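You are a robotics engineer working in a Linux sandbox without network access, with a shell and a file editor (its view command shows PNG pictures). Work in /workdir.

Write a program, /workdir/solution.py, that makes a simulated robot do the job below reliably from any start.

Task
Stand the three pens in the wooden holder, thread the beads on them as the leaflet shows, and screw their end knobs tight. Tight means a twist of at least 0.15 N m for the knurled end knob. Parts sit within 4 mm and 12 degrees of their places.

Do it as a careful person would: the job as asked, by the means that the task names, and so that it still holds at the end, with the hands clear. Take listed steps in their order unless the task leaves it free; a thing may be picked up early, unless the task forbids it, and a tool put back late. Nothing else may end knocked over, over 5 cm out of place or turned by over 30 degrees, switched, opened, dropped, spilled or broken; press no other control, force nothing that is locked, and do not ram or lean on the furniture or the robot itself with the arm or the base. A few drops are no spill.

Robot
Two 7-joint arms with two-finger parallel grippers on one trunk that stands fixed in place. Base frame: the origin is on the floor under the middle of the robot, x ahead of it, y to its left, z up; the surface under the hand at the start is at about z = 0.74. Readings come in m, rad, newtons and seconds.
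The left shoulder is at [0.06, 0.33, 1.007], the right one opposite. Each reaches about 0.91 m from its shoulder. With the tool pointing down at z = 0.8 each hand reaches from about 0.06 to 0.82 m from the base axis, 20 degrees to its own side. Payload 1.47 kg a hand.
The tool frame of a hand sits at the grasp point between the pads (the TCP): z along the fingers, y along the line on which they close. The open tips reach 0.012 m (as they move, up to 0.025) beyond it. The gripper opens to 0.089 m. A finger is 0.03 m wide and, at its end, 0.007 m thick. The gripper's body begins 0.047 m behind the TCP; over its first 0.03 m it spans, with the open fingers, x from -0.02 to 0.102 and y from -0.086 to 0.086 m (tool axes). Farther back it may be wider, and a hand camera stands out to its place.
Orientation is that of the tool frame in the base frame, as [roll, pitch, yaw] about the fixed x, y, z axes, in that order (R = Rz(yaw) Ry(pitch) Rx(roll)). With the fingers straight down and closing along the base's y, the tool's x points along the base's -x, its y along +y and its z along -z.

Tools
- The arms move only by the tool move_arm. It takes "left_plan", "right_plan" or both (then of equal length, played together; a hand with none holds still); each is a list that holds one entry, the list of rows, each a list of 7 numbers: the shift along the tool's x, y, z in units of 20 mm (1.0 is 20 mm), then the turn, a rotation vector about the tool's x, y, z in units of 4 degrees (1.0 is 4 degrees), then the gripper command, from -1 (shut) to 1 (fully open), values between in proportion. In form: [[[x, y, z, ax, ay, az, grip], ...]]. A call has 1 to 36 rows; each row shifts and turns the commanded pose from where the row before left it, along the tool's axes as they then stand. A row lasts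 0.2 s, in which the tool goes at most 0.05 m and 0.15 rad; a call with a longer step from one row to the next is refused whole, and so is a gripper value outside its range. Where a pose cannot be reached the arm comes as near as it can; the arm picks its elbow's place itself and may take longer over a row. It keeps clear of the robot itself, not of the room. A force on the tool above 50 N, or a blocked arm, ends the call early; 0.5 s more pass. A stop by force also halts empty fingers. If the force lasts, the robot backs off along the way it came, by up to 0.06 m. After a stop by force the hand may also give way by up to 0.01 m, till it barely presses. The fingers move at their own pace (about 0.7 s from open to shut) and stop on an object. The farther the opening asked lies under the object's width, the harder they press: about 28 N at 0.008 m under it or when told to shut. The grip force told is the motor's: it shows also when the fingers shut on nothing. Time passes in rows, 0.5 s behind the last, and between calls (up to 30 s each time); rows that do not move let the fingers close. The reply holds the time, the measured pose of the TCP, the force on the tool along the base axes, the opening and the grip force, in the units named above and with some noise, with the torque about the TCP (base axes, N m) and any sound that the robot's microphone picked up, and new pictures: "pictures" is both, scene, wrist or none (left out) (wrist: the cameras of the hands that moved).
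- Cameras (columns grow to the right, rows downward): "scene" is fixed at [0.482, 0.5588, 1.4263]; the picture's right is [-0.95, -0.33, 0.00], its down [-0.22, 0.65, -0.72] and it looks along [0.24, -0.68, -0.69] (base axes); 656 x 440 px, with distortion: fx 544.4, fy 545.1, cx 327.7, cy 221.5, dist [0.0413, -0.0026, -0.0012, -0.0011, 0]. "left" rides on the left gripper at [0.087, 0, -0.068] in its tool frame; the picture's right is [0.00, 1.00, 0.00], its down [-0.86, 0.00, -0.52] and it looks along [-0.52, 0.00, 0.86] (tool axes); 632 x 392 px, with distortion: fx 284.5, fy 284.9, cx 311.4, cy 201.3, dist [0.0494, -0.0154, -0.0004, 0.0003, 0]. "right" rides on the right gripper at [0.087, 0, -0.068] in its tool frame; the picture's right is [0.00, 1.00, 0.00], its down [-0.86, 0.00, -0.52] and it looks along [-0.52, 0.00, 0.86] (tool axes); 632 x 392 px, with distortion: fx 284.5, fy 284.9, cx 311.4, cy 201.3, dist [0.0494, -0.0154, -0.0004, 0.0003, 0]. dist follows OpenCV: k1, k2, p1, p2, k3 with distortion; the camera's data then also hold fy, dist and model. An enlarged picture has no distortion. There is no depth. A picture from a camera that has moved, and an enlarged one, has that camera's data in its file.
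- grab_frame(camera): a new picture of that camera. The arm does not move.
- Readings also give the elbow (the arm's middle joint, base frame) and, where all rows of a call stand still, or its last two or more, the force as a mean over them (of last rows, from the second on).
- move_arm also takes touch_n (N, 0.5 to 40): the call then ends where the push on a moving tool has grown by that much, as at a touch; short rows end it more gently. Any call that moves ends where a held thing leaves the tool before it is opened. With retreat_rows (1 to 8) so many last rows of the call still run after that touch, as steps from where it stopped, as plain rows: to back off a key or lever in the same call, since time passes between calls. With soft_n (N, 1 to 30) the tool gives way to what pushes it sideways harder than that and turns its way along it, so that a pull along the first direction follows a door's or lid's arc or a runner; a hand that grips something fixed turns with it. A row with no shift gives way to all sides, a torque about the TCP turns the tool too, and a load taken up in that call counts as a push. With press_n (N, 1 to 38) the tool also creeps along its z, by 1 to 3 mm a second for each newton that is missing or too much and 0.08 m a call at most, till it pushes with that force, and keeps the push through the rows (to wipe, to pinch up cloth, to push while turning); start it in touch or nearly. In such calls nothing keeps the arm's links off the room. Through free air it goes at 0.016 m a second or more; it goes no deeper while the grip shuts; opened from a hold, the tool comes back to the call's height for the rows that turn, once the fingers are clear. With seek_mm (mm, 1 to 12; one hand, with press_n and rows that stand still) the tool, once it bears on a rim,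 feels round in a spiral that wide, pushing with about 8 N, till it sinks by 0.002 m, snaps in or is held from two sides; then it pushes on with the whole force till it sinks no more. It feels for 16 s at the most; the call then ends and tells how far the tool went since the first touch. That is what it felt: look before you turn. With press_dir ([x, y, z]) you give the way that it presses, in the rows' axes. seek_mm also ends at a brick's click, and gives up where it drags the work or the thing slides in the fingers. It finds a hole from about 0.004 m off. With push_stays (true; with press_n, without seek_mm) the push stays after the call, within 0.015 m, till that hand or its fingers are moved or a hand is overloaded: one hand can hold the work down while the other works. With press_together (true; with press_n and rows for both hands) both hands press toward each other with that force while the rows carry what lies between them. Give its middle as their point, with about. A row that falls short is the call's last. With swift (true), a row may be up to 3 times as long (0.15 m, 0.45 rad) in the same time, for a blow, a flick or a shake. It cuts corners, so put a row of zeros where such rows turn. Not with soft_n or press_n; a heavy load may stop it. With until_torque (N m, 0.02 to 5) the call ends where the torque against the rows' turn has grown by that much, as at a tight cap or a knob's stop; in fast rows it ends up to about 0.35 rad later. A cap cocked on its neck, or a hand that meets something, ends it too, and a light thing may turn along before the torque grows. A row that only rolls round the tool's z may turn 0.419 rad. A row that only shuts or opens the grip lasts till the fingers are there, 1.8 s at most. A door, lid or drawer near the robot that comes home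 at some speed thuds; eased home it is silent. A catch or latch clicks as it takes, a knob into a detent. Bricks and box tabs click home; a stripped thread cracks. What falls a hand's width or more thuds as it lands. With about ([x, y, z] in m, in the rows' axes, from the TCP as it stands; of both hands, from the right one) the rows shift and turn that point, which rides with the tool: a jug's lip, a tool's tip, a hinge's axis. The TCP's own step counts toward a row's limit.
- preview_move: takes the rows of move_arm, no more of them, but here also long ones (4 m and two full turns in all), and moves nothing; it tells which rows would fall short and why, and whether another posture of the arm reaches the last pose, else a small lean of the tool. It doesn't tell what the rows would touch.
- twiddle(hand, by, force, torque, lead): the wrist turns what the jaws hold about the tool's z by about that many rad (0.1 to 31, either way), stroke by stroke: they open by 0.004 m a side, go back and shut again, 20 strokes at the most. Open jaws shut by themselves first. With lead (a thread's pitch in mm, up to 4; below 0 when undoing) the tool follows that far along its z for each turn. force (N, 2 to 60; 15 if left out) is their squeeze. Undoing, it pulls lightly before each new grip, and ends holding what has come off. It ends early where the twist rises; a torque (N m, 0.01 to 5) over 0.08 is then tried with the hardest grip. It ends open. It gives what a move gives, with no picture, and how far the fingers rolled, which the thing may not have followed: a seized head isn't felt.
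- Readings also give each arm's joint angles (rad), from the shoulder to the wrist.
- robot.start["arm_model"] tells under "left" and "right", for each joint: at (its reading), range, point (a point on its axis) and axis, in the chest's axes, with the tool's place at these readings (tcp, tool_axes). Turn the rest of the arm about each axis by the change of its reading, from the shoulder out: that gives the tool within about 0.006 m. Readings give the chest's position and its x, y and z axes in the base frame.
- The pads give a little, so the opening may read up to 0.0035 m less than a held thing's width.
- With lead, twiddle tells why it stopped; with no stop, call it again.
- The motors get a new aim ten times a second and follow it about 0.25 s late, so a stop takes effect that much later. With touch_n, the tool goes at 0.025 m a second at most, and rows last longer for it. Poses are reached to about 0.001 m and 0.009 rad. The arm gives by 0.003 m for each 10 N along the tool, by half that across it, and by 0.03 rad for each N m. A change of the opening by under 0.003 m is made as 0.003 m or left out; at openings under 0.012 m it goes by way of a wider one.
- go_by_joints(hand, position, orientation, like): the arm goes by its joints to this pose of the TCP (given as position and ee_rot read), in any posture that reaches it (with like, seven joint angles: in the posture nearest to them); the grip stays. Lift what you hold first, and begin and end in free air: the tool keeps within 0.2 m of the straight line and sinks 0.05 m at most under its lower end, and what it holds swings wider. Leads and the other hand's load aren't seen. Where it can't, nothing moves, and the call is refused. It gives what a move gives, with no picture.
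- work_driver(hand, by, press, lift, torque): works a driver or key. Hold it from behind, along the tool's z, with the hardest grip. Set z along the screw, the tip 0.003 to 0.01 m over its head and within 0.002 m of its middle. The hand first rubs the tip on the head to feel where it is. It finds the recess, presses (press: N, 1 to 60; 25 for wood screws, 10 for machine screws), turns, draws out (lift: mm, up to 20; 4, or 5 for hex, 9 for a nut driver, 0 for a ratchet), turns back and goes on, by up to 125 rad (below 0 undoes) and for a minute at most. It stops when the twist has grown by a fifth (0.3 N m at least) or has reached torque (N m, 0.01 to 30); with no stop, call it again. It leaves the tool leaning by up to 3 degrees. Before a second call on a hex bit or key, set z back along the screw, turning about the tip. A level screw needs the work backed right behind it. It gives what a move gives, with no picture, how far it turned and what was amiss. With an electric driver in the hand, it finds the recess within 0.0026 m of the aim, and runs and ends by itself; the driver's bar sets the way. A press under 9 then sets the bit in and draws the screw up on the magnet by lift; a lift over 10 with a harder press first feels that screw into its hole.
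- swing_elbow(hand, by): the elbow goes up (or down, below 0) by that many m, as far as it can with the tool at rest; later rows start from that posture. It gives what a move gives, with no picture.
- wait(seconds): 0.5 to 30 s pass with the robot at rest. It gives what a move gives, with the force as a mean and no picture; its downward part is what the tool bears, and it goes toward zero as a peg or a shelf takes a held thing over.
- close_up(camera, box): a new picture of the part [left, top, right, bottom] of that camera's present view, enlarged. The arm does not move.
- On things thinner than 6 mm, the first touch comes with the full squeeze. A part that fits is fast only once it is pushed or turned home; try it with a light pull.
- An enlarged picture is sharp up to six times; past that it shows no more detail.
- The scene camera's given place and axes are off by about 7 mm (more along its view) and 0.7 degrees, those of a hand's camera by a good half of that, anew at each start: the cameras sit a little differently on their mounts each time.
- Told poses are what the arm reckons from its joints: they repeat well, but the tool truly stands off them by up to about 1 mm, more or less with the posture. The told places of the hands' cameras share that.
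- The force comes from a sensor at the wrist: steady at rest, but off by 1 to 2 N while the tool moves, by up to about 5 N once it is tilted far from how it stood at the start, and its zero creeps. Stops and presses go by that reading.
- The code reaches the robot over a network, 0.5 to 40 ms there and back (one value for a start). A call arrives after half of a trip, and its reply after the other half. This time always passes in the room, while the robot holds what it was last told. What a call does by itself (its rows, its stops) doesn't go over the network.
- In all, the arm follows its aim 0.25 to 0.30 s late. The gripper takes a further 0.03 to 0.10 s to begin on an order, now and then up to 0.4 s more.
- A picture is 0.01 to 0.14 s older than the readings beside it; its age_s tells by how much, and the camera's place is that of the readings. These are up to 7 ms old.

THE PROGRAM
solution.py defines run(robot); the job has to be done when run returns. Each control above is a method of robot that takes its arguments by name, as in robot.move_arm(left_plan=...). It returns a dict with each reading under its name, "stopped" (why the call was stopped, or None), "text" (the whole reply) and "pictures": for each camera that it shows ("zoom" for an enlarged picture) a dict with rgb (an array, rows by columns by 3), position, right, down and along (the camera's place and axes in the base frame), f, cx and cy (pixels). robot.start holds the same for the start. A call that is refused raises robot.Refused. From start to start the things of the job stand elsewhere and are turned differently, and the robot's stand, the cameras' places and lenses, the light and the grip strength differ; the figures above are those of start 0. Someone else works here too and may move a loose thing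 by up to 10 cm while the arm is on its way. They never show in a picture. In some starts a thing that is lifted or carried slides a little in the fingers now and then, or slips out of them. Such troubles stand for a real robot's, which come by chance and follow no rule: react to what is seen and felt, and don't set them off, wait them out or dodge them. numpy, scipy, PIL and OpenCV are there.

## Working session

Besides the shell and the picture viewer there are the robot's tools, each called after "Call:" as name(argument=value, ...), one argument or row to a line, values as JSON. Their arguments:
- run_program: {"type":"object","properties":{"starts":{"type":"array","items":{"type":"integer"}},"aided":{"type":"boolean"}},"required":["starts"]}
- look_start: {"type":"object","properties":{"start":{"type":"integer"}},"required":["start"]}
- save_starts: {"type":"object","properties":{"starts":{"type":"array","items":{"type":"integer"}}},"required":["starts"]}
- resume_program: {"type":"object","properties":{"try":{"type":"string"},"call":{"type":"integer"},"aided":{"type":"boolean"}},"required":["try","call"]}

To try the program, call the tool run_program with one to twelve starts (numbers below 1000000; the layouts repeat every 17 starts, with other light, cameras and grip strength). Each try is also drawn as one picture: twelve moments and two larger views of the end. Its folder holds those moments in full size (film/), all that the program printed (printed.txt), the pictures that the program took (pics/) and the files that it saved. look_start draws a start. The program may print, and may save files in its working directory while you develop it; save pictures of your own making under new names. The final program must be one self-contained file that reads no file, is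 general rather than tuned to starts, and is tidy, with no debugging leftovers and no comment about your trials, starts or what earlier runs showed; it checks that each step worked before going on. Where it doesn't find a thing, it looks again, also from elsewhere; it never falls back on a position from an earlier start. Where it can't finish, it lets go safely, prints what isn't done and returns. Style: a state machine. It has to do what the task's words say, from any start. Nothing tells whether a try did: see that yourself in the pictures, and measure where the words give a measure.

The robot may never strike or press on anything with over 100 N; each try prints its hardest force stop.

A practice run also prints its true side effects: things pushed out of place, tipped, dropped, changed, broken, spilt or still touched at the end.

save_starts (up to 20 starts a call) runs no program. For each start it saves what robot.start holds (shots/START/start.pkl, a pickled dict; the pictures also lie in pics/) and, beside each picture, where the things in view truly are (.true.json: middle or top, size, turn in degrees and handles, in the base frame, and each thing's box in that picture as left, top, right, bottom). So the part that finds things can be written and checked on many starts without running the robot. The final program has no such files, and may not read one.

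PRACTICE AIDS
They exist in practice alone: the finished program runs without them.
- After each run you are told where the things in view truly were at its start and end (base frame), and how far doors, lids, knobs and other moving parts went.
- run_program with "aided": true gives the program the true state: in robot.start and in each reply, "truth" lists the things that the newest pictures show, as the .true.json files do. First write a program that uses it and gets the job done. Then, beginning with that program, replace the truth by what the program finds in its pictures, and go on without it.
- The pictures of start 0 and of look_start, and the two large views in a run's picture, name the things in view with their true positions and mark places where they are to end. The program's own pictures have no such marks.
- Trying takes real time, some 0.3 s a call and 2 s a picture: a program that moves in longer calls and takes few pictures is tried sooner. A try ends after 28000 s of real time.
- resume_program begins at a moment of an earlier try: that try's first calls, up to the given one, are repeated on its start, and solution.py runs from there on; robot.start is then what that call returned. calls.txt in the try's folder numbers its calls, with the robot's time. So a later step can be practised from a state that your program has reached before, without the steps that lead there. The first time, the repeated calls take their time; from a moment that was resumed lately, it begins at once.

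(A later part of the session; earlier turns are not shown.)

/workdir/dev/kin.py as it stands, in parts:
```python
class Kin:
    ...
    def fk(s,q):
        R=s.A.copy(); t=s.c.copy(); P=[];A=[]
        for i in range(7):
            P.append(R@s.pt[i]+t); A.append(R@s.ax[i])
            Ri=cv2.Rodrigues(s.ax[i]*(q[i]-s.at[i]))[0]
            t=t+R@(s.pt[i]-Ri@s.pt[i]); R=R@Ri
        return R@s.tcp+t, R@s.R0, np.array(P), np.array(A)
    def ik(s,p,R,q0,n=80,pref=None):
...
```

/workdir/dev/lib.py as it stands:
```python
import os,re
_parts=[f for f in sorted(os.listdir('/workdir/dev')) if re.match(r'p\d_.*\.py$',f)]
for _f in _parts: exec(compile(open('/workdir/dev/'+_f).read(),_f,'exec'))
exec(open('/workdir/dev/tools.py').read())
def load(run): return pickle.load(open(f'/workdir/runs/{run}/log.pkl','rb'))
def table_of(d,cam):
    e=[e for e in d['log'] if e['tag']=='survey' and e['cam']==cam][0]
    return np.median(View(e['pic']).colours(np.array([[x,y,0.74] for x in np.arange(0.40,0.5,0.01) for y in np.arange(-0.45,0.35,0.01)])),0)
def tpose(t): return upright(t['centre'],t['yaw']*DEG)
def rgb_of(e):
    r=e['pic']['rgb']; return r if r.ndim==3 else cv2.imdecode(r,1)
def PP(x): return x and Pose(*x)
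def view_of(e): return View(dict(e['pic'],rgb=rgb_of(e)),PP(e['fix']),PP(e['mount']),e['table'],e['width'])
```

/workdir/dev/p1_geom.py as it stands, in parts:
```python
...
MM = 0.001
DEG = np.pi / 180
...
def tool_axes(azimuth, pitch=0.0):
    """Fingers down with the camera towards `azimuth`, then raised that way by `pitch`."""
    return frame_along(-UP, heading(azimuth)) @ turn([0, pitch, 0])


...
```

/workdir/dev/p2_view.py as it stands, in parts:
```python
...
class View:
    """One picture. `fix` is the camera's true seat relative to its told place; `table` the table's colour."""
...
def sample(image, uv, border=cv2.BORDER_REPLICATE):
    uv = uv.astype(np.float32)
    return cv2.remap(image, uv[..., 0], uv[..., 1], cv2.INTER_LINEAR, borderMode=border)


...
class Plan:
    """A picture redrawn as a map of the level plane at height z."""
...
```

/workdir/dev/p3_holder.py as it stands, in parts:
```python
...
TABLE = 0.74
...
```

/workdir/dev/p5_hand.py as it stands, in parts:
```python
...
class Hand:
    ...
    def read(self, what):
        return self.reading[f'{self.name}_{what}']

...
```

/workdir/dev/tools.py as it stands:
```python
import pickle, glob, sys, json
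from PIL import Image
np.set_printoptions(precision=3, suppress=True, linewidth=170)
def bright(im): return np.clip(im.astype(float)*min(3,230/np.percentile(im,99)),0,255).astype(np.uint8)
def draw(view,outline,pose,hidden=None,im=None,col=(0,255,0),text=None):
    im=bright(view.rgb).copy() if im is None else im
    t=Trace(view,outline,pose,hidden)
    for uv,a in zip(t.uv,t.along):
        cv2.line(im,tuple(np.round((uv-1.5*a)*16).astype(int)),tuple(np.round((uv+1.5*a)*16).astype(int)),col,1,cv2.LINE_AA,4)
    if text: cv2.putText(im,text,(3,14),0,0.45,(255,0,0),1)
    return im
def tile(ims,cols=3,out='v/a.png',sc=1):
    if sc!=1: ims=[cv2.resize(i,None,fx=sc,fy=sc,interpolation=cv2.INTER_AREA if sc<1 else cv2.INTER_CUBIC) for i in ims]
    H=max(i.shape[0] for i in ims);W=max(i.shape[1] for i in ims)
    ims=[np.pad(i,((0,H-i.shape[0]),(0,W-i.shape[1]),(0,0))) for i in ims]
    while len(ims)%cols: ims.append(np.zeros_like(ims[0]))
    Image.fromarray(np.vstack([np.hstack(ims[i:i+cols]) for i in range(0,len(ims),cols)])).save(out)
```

View /workdir/runs/020_start0/film.png

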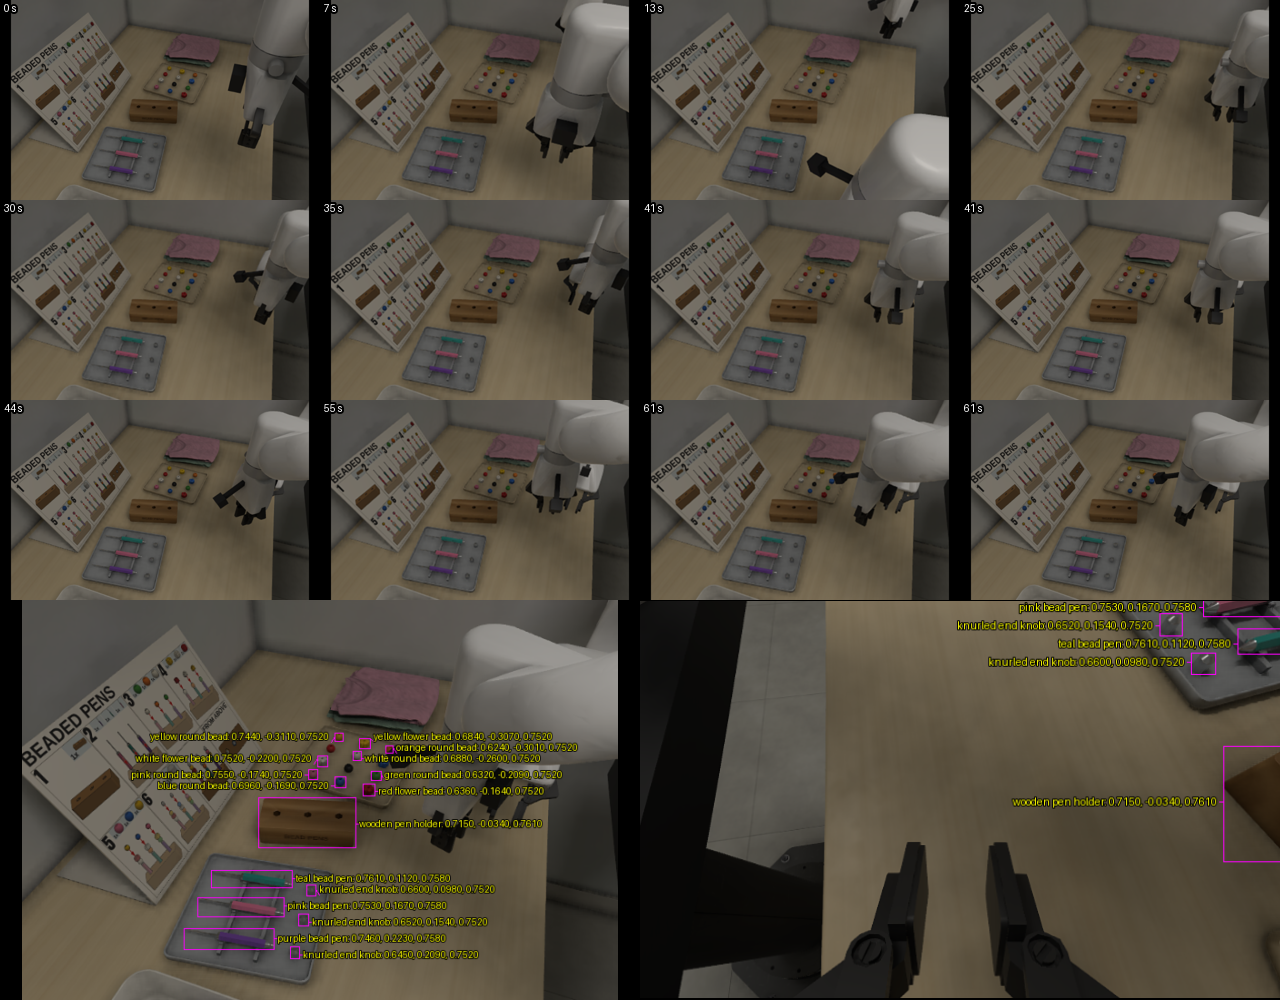

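```bash
cd /workdir; head -5 runs/020_start0/printed.txt | cut -c1-330; cat dev/kin.py; python - <<'E'
import pickle,numpy as np
np.set_printoptions(precision=3,suppress=True,linewidth=200)
s=pickle.load(open('shots/0/start.pkl','rb'))
for h in ('left','right'):
    m=s['arm_model'][h]; print(h,{k:np.array(v).tolist() for k,v in m.items()})
E
```

```text
== 0 survey  t=0
   [call 5 move_arm stopped: stopped in row 14 (right hand): the arm was blocked; the commanded pose is now the measured one]
stopped in row 14 (right hand): the arm was blocked; the commanded pose is now the measured one
   [call 6 move_arm stopped: stopped in row 1 (right hand): the arm was blocked (forearm on something outside); the commanded pose is now the measured one]
stopped in row 1 (right hand): the arm was blocked (forearm on something outside); the commanded pose is now the measured one R [1.534, -0.838, -1.457, 2.916, -0.136, 0.152, -1.25] [0.1041, -0.546, 1.208] [-4.3, 3.7, 1.3]
class Kin:
    def __init__(s, start, hand):
        m=start['arm_model'][hand]
        s.c=np.array(start['chest position']); s.A=np.array(start['chest axes']).T
        s.at=np.array(m['at']); s.rng=np.array(m['range']); s.pt=np.array(m['point']); s.ax=np.array(m['axis'])
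        s.ax/=np.linalg.norm(s.ax,axis=1)[:,None]
        s.tcp=np.array(m['tcp']); s.R0=np.array(m['tool_axes']).T
    def fk(s,q):
        R=s.A.copy(); t=s.c.copy(); P=[];A=[]
        for i in range(7):
            P.append(R@s.pt[i]+t); A.append(R@s.ax[i])
            Ri=cv2.Rodrigues(s.ax[i]*(q[i]-s.at[i]))[0]
            t=t+R@(s.pt[i]-Ri@s.pt[i]); R=R@Ri
        return R@s.tcp+t, R@s.R0, np.array(P), np.array(A)
    def ik(s,p,R,q0,n=80,pref=None):
        q=np.array(q0,float)
        for i in range(n):
            p1,R1,P,A=s.fk(q)
            e=np.r_[p-p1,0.3*cv2.Rodrigues(R@R1.T)[0].ravel()]
            if np.linalg.norm(e)<2e-5 and (pref is None or i>20): break
            J=np.vstack([np.cross(A,p1-P).T,0.3*A.T])
            Ji=J.T@np.linalg.inv(J@J.T+1e-4*np.eye(6))
            d=Ji@e
            if pref is not None and i<=20: d+=0.3*(np.eye(7)-Ji@J)@(pref-q)
            d*=min(1,0.3/max(1e-9,np.abs(d).max()))
            q=np.clip(q+d,s.rng[:,0]+0.03,s.rng[:,1]-0.03)
        return q,np.linalg.norm(e)
    def best(s,p,R,qnow,side,tries=24,seed=0):
        rng=np.random.default_rng(seed); out=[]
        for t in range(tries):
            q0=np.array(qnow,float) if t==0 else np.array([rng.uniform(-1,1.5),rng.uniform(0,1),rng.uniform(-1,1),rng.uniform(1,2.4),rng.uniform(-3,3),rng.uniform(0.5,2),rng.uniform(-3,3)])
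            q,e=s.ik(p,R,q0)
            if e>2e-4: continue
            P=s.fk(q)[2]
            margin=np.minimum(q-s.rng[:,0],s.rng[:,1]-q).min()
            c=0.1*np.abs(q-qnow).sum()+3*max(0,0.4-margin)-3*(P[3][2]-1.2)-3*min(P[4][2],0.95)+5*max(0,0.25-side*P[3][1])+2*max(0,0.4-abs(q[5]))
            out.append((c,q))
        out.sort(key=lambda a:a[0]); return out[0][1] if out else None
def goj(g,h,p,R):
    K=Kin(g.r.start,h); p=np.array(p,float)
    q=K.best(p,R,np.array(g.last[h+'_joint angles']),1 if h=='left' else -1)
    try:
        r=g.call('go_by_joints',hand=h,position=[float(v) for v in p],orientation=[float(v) for v in Rot.from_matrix(R).as_euler('xyz')],like=[float(v) for v in q])
    except g.r.Refused as e:
        print('REFUSED',e,q); return
    p1,R1=g.pose(h)
    print(g.n,h,'goj',p,'err',(p1-p)*1000,np.degrees(logR(R.T@R1)),'want',q,'q',g.last[h+'_joint angles'],g.last['clock'])
    return r
left {'at': [0.68382, -0.30299, -0.26145, 2.11953, -0.07994, 1.31615, -2.68746], 'range': [[-3.05433, 3.05433], [-2.02458, 2.05949], [-3.05433, 3.05433], [-0.05236, 3.15905], [-3.05433, 3.05433], [-1.65806, 3.10669], [-3.05433, 3.05433]], 'point': [[0.06, 0.33, 0.0], [0.06, 0.33, 0.0], [-0.0077, 0.3852, 0.2797], [0.0383, 0.3652, 0.2948], [0.3564, 0.2168, 0.2832], [0.3564, 0.2168, 0.2832], [0.4247, 0.1835, 0.1862]], 'axis': [[0.0, 0.0, -1.0], [0.6318, 0.7752, 0.0], [0.2312, -0.1885, -0.9545], [0.4191, 0.9047, -0.0771], [-0.8697, 0.4243, 0.252], [0.4385, 0.8987, 0.0001], [0.0, -0.0002, 1.0]], 'slides': [False, False, False, False, False, False, False], 'tcp': [0.4247, 0.1835, 0.0364], 'tool_axes': [[-1.0, -0.0001, 0.0], [-0.0001, 1.0, 0.0002], [0.0, 0.0002, -1.0]]}
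right {'at': [1.41302, -0.52918, -0.80861, 2.04221, -0.37682, 1.49016, -2.43107], 'range': [[-3.05433, 3.05433], [-2.02458, 2.05949], [-3.05433, 3.05433], [-0.05236, 3.15905], [-3.05433, 3.05433], [-1.65806, 3.10669], [-3.05433, 3.05433]], 'point': [[0.06, -0.33, 0.0], [0.06, -0.33, 0.0], [0.0368, -0.4761, 0.2529], [0.0792, -0.4512, 0.2712], [0.361, -0.2463, 0.3152], [0.361, -0.2463, 0.3152], [0.4187, -0.197, 0.2181]], 'axis': [[0.0, 0.0, 1.0], [-0.9876, 0.1571, 0.0], [-0.0793, -0.4986, 0.8632], [-0.5839, 0.7251, 0.3652], [0.7558, 0.6497, -0.0814], [-0.652, 0.7583, -0.0016], [0.0004, -0.0018, -1.0]], 'slides': [False, False, False, False, False, False, False], 'tcp': [0.4187, -0.1972, 0.0683], 'tool_axes': [[-1.0, 0.0004, -0.0004], [0.0004, 1.0, -0.0018], [0.0004, -0.0018, -1.0]]}
```

```bash
cd /workdir && cat > dev/k3.py <<'E'
exec(open('/workdir/dev/lib.py').read()); exec(open('/workdir/dev/kin.py').read())
s=pickle.load(open('shots/0/start.pkl','rb')); K=Kin(s,'left')
for q in ([-0.079, 0.271, 0.4, 2.573, 1.782, 1.192, -2.85],[-0.461, 0.628, 0.675, 2.389, 1.564, 0.972, -2.915],[-0.983, 0.894, 1.182, 2.351, 1.096, 0.635, -2.552]):
    p,R,P,A=K.fk(np.array(q)); print(p,'elbow',P[3],'wrist',P[4],'q6 axis',A[5])
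for az in (-90,-98,-105,-112):
  for lean in (5,12):
    for x,y in ((0.368,0),(0.472,0.04)):
        ax=tool_axes(az*DEG,(90-lean)*DEG); p=np.array([x,y,0.812])-ax[:,2]*0.016
        out=[]
        for q3 in (-0.6,0,0.6,1.2):
            q0=np.array([0.3-q3,0.4,q3,2.4,1.6,1.1,-2.8]); K.rng[2]=[q3-0.031,q3+0.031]; K.rng[6]=[-3.6,3.05]
            q,e=K.ik(p,ax,q0,300); P=K.fk(q)[2]
            out.append('q3 %.1f q5 %.1f q6 %.1f q7 %.2f el %.2f %.2f wz %.3f%s'%(q3,q[4],q[5],q[6],P[3][1],P[3][2],P[4][2],'' if e<1e-3 else '!'))
        print(az,lean,x,' | '.join(out))
for i in range(17):
    s=pickle.load(open(f'shots/{i}/start.pkl','rb')); print(i,np.round(s['left_elbow'],2),np.round(s['right_elbow'],2),np.round(s['chest position'],3),end=' ; ')
E
python dev/k3.py
```

```text
[0.372 0.007 0.857] elbow [0.186 0.32  1.276] wrist [0.349 0.235 0.977] q6 axis [-0.958  0.052 -0.282]
[0.421 0.034 0.803] elbow [0.258 0.392 1.22 ] wrist [0.4   0.26  0.927] q6 axis [-0.975  0.031 -0.221]
[0.467 0.061 0.857] elbow [0.234 0.504 1.175] wrist [0.422 0.289 0.97 ] q6 axis [-0.835  0.103 -0.541]
-90 5 0.368 q3 -0.6 q5 2.0 q6 1.7 q7 -2.93 el 0.20 1.23 wz 0.909 | q3 0.0 q5 1.8 q6 1.5 q7 -3.01 el 0.28 1.24 wz 0.910 | q3 0.6 q5 1.7 q6 1.1 q7 -3.06 el 0.38 1.22 wz 0.910 | q3 1.2 q5 1.1 q6 0.3 q7 -2.87 el 0.56 1.05 wz 0.909!
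-90 5 0.472 q3 -0.6 q5 1.8 q6 1.8 q7 -2.79 el 0.21 1.19 wz 0.906 | q3 0.0 q5 1.6 q6 1.5 q7 -2.84 el 0.31 1.21 wz 0.907 | q3 0.6 q5 1.4 q6 1.1 q7 -2.83 el 0.41 1.19 wz 0.907 | q3 1.2 q5 0.4 q6 0.4 q7 -2.27 el 0.57 1.02 wz 0.889!
-90 12 0.368 q3 -0.6 q5 1.9 q6 1.5 q7 -2.87 el 0.22 1.25 wz 0.938 | q3 0.0 q5 1.8 q6 1.3 q7 -2.93 el 0.28 1.26 wz 0.939 | q3 0.6 q5 1.7 q6 1.1 q7 -2.98 el 0.35 1.25 wz 0.940 | q3 1.2 q5 1.4 q6 0.5 q7 -2.98 el 0.51 1.15 wz 0.940
-90 12 0.472 q3 -0.6 q5 1.8 q6 1.6 q7 -2.75 el 0.22 1.22 wz 0.935 | q3 0.0 q5 1.6 q6 1.3 q7 -2.78 el 0.31 1.23 wz 0.936 | q3 0.6 q5 1.4 q6 1.0 q7 -2.76 el 0.39 1.22 wz 0.936 | q3 1.2 q5 0.7 q6 0.4 q7 -2.35 el 0.55 1.08 wz 0.920
-98 5 0.368 q3 -0.6 q5 1.8 q6 1.8 q7 -2.91 el 0.19 1.21 wz 0.909 | q3 0.0 q5 1.6 q6 1.5 q7 -2.95 el 0.29 1.23 wz 0.909 | q3 0.6 q5 1.5 q6 1.1 q7 -2.94 el 0.38 1.21 wz 0.909 | q3 1.2 q5 0.6 q6 0.4 q7 -2.49 el 0.56 1.04 wz 0.905!
-98 5 0.472 q3 -0.6 q5 1.7 q6 1.9 q7 -2.77 el 0.21 1.18 wz 0.905 | q3 0.0 q5 1.5 q6 1.5 q7 -2.78 el 0.31 1.20 wz 0.906 | q3 0.6 q5 1.2 q6 1.2 q7 -2.71 el 0.41 1.18 wz 0.904 | q3 1.2 q5 0.1 q6 0.6 q7 -1.98 el 0.57 0.98 wz 0.869!
-98 12 0.368 q3 -0.6 q5 1.8 q6 1.6 q7 -2.85 el 0.21 1.24 wz 0.938 | q3 0.0 q5 1.6 q6 1.3 q7 -2.88 el 0.28 1.25 wz 0.938 | q3 0.6 q5 1.5 q6 1.1 q7 -2.88 el 0.36 1.24 wz 0.938 | q3 1.2 q5 1.0 q6 0.4 q7 -2.64 el 0.52 1.12 wz 0.932
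-98 12 0.472 q3 -0.6 q5 1.7 q6 1.7 q7 -2.73 el 0.22 1.20 wz 0.935 | q3 0.0 q5 1.5 q6 1.4 q7 -2.72 el 0.31 1.22 wz 0.935 | q3 0.6 q5 1.2 q6 1.1 q7 -2.66 el 0.40 1.20 wz 0.933 | q3 1.2 q5 0.2 q6 0.5 q7 -2.02 el 0.56 1.04 wz 0.901!
-105 5 0.368 q3 -0.6 q5 1.7 q6 1.8 q7 -2.89 el 0.19 1.20 wz 0.908 | q3 0.0 q5 1.5 q6 1.5 q7 -2.89 el 0.29 1.22 wz 0.908 | q3 0.6 q5 1.3 q6 1.2 q7 -2.85 el 0.38 1.20 wz 0.907 | q3 1.2 q5 0.3 q6 0.5 q7 -2.23 el 0.56 1.03 wz 0.898!
-105 5 0.472 q3 -0.6 q5 1.6 q6 1.9 q7 -2.75 el 0.21 1.16 wz 0.905 | q3 0.0 q5 1.4 q6 1.6 q7 -2.73 el 0.31 1.18 wz 0.904 | q3 0.6 q5 1.1 q6 1.2 q7 -2.62 el 0.41 1.16 wz 0.900 | q3 1.2 q5 0.0 q6 0.8 q7 -1.94 el 0.56 0.98 wz 0.862
-105 12 0.368 q3 -0.6 q5 1.7 q6 1.7 q7 -2.83 el 0.20 1.23 wz 0.937 | q3 0.0 q5 1.5 q6 1.4 q7 -2.83 el 0.28 1.24 wz 0.937 | q3 0.6 q5 1.3 q6 1.1 q7 -2.79 el 0.37 1.23 wz 0.937 | q3 1.2 q5 0.5 q6 0.5 q7 -2.28 el 0.54 1.08 wz 0.918!
-105 12 0.472 q3 -0.6 q5 1.6 q6 1.8 q7 -2.71 el 0.21 1.19 wz 0.934 | q3 0.0 q5 1.3 q6 1.5 q7 -2.68 el 0.31 1.20 wz 0.933 | q3 0.6 q5 1.1 q6 1.1 q7 -2.58 el 0.40 1.19 wz 0.929 | q3 1.2 q5 0.1 q6 0.7 q7 -1.92 el 0.55 1.03 wz 0.892
-112 5 0.368 q3 -0.6 q5 1.6 q6 1.9 q7 -2.87 el 0.19 1.19 wz 0.908 | q3 0.0 q5 1.4 q6 1.5 q7 -2.84 el 0.28 1.21 wz 0.907 | q3 0.6 q5 1.1 q6 1.2 q7 -2.75 el 0.38 1.19 wz 0.905 | q3 1.2 q5 -0.1 q6 0.7 q7 -1.92 el 0.56 0.98 wz 0.875!
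-112 5 0.472 q3 -0.6 q5 1.6 q6 2.0 q7 -2.72 el 0.21 1.14 wz 0.904 | q3 0.0 q5 1.3 q6 1.6 q7 -2.68 el 0.31 1.17 wz 0.903 | q3 0.6 q5 0.9 q6 1.3 q7 -2.53 el 0.41 1.15 wz 0.897 | q3 1.2 q5 0.0 q6 0.9 q7 -1.94 el 0.54 0.99 wz 0.862
-112 12 0.368 q3 -0.6 q5 1.6 q6 1.7 q7 -2.82 el 0.20 1.22 wz 0.937 | q3 0.0 q5 1.4 q6 1.4 q7 -2.79 el 0.28 1.23 wz 0.936 | q3 0.6 q5 1.2 q6 1.1 q7 -2.71 el 0.37 1.22 wz 0.934 | q3 1.2 q5 0.1 q6 0.6 q7 -2.01 el 0.54 1.05 wz 0.904!
-112 12 0.472 q3 -0.6 q5 1.5 q6 1.9 q7 -2.70 el 0.21 1.17 wz 0.934 | q3 0.0 q5 1.2 q6 1.5 q7 -2.64 el 0.30 1.19 wz 0.932 | q3 0.6 q5 0.9 q6 1.2 q7 -2.50 el 0.40 1.17 wz 0.926 | q3 1.2 q5 0.0 q6 0.9 q7 -1.90 el 0.54 1.02 wz 0.891
0 [0.04 0.36 1.3 ] [ 0.08 -0.45  1.28] [-0.    -0.     1.007] ; 1 [0.05 0.36 1.3 ] [ 0.09 -0.43  1.29] [-0.     0.     1.007] ; 2 [0.06 0.35 1.3 ] [ 0.09 -0.41  1.29] [0.    0.    1.007] ; 3 [0.07 0.34 1.3 ] [ 0.04 -0.52  1.24] [-0.     0.     1.007] ; 4 [0.02 0.38 1.3 ] [ 0.07 -0.47  1.27] [-0.    -0.     1.007] ; 5 [0.03 0.39 1.3 ] [ 0.08 -0.46  1.27] [ 0.    -0.     1.007] ; 6 [0.05 0.36 1.3 ] [ 0.06 -0.49  1.26] [-0.    -0.     1.007] ; 7 [0.05 0.41 1.29] [ 0.08 -0.47  1.27] [-0.    -0.     1.007] ; 8 [0.07 0.34 1.3 ] [-0.04 -0.24  1.27] [-0.     0.     1.007] ; 9 [0.02 0.37 1.3 ] [ 0.08 -0.45  1.28] [ 0.    -0.     1.007] ; 10 [0.05 0.36 1.3 ] [-0.03 -0.24  1.28] [-0.    -0.     1.007] ; 11 [0.05 0.46 1.27] [ 0.1 -0.4  1.3] [0.    0.    1.007] ; 12 [0.05 0.4  1.3 ] [ 0.06 -0.48  1.26] [0.    0.    1.007] ; 13 [0.05 0.4  1.3 ] [ 0.1  -0.31  1.3 ] [-0.     0.     1.007] ; 14 [0.07 0.35 1.3 ] [ 0.19 -0.46  1.24] [-0.     0.     1.007] ; 15 [0.06 0.35 1.3 ] [ 0.09 -0.4   1.29] [-0.    -0.     1.007] ; 16 [0.08 0.33 1.3 ] [ 0.07 -0.47  1.27] [-0.    -0.     1.007] ; 
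```

```bash
cd /workdir && cat > dev/t7.py <<'E'
exec(open('/workdir/dev/lib.py').read())
def clutter(plan):
    t=cv2.GaussianBlur(plan.tint,(0,0),0.8)
    g=np.sqrt((cv2.Sobel(t,cv2.CV_32F,1,0)**2+cv2.Sobel(t,cv2.CV_32F,0,1)**2).sum(-1))/8
    return g
ims=[]
for run in ('010_start0','010_start23','010_start46','011_start4'):
    d=load(run)
    for e in d['log']:
        if e['tag']=='survey':
            v=View(dict(e['pic'],rgb=rgb_of(e)),table=table_of(d,e['cam']) if run[:3]=='010' else e['table'],opening=0.02)
            pl=Plan(v,TABLE,(0.25,-0.35),(0.8,0.35),2*MM); g=clutter(pl)
            print(run,np.percentile(g[pl.seen],[25,50,75]))
            a=np.clip(g/0.04*255,0,255).astype(np.uint8)*pl.seen
            ims+= [bright(sample(v.rgb,pl.uv)),np.dstack([a]*3)]
tile(ims[:12],6,sc=0.9)
for i in range(17):
    L=json.load(open(f'shots/{i}/pics/000_scene.true.json')); L=L.get('things',L)
    h=[t for t in L if 'holder' in t['name']]; k=[t['centre'] for t in L if 'knob' in t['name']]; b=np.array([t['centre'] for t in L if t['name'].endswith('bead')])
    if h and k and len(b): print(i,h[0]['centre'][:2],h[0]['yaw'],'knob',min(k,key=lambda c:c[1])[:2],'bead x',b[:,0].min(),'y',b[:,1].max())
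E
python dev/t7.py
```

```text
010_start0 [0.009 0.018 0.056]
010_start0 [0.01  0.018 0.056]
010_start23 [0.01  0.024 0.062]
010_start23 [0.01  0.024 0.064]
010_start46 [0.007 0.014 0.05 ]
010_start46 [0.007 0.012 0.038]
011_start4 [0.009 0.015 0.044]
011_start4 [0.008 0.014 0.041]
0 [0.715, -0.034] -165.0 knob [0.66, 0.098] bead x 0.624 y -0.164
1 [0.66, -0.028] -13.0 knob [0.639, 0.105] bead x 0.634 y -0.16
2 [0.632, 0.023] -5.0 knob [0.609, 0.164] bead x 0.553 y -0.109
3 [0.633, -0.073] -169.0 knob [0.553, 0.095] bead x 0.512 y -0.2
4 [0.662, 0.021] 88.0 knob [0.546, 0.174] bead x 0.575 y -0.115
5 [0.643, -0.013] 80.0 knob [0.538, 0.141] bead x 0.539 y -0.16
6 [0.617, -0.133] -117.0 knob [0.56, 0.026] bead x 0.558 y -0.284
7 [0.71, 0.028] 7.0 knob [0.589, 0.186] bead x 0.567 y -0.106
8 [0.663, -0.078] 74.0 knob [0.575, 0.092] bead x 0.638 y -0.218
9 [0.666, 0.025] 62.0 knob [0.55, 0.183] bead x 0.608 y -0.134
10 [0.612, -0.016] 153.0 knob [0.553, 0.127] bead x 0.573 y -0.181
11 [0.635, 0.086] -175.0 knob [0.512, 0.242] bead x 0.501 y -0.055
12 [0.779, -0.081] -130.0 knob [0.649, 0.084] bead x 0.642 y -0.221
13 [0.636, 0.075] 164.0 knob [0.504, 0.24] bead x 0.53 y -0.046
14 [0.666, -0.031] -178.0 knob [0.588, 0.105] bead x 0.579 y -0.164
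15 [0.696, 0.073] 174.0 knob [0.562, 0.179] bead x 0.577 y -0.116
16 [0.722, -0.016] -4.0 knob [0.595, 0.126] bead x 0.609 y -0.159
```

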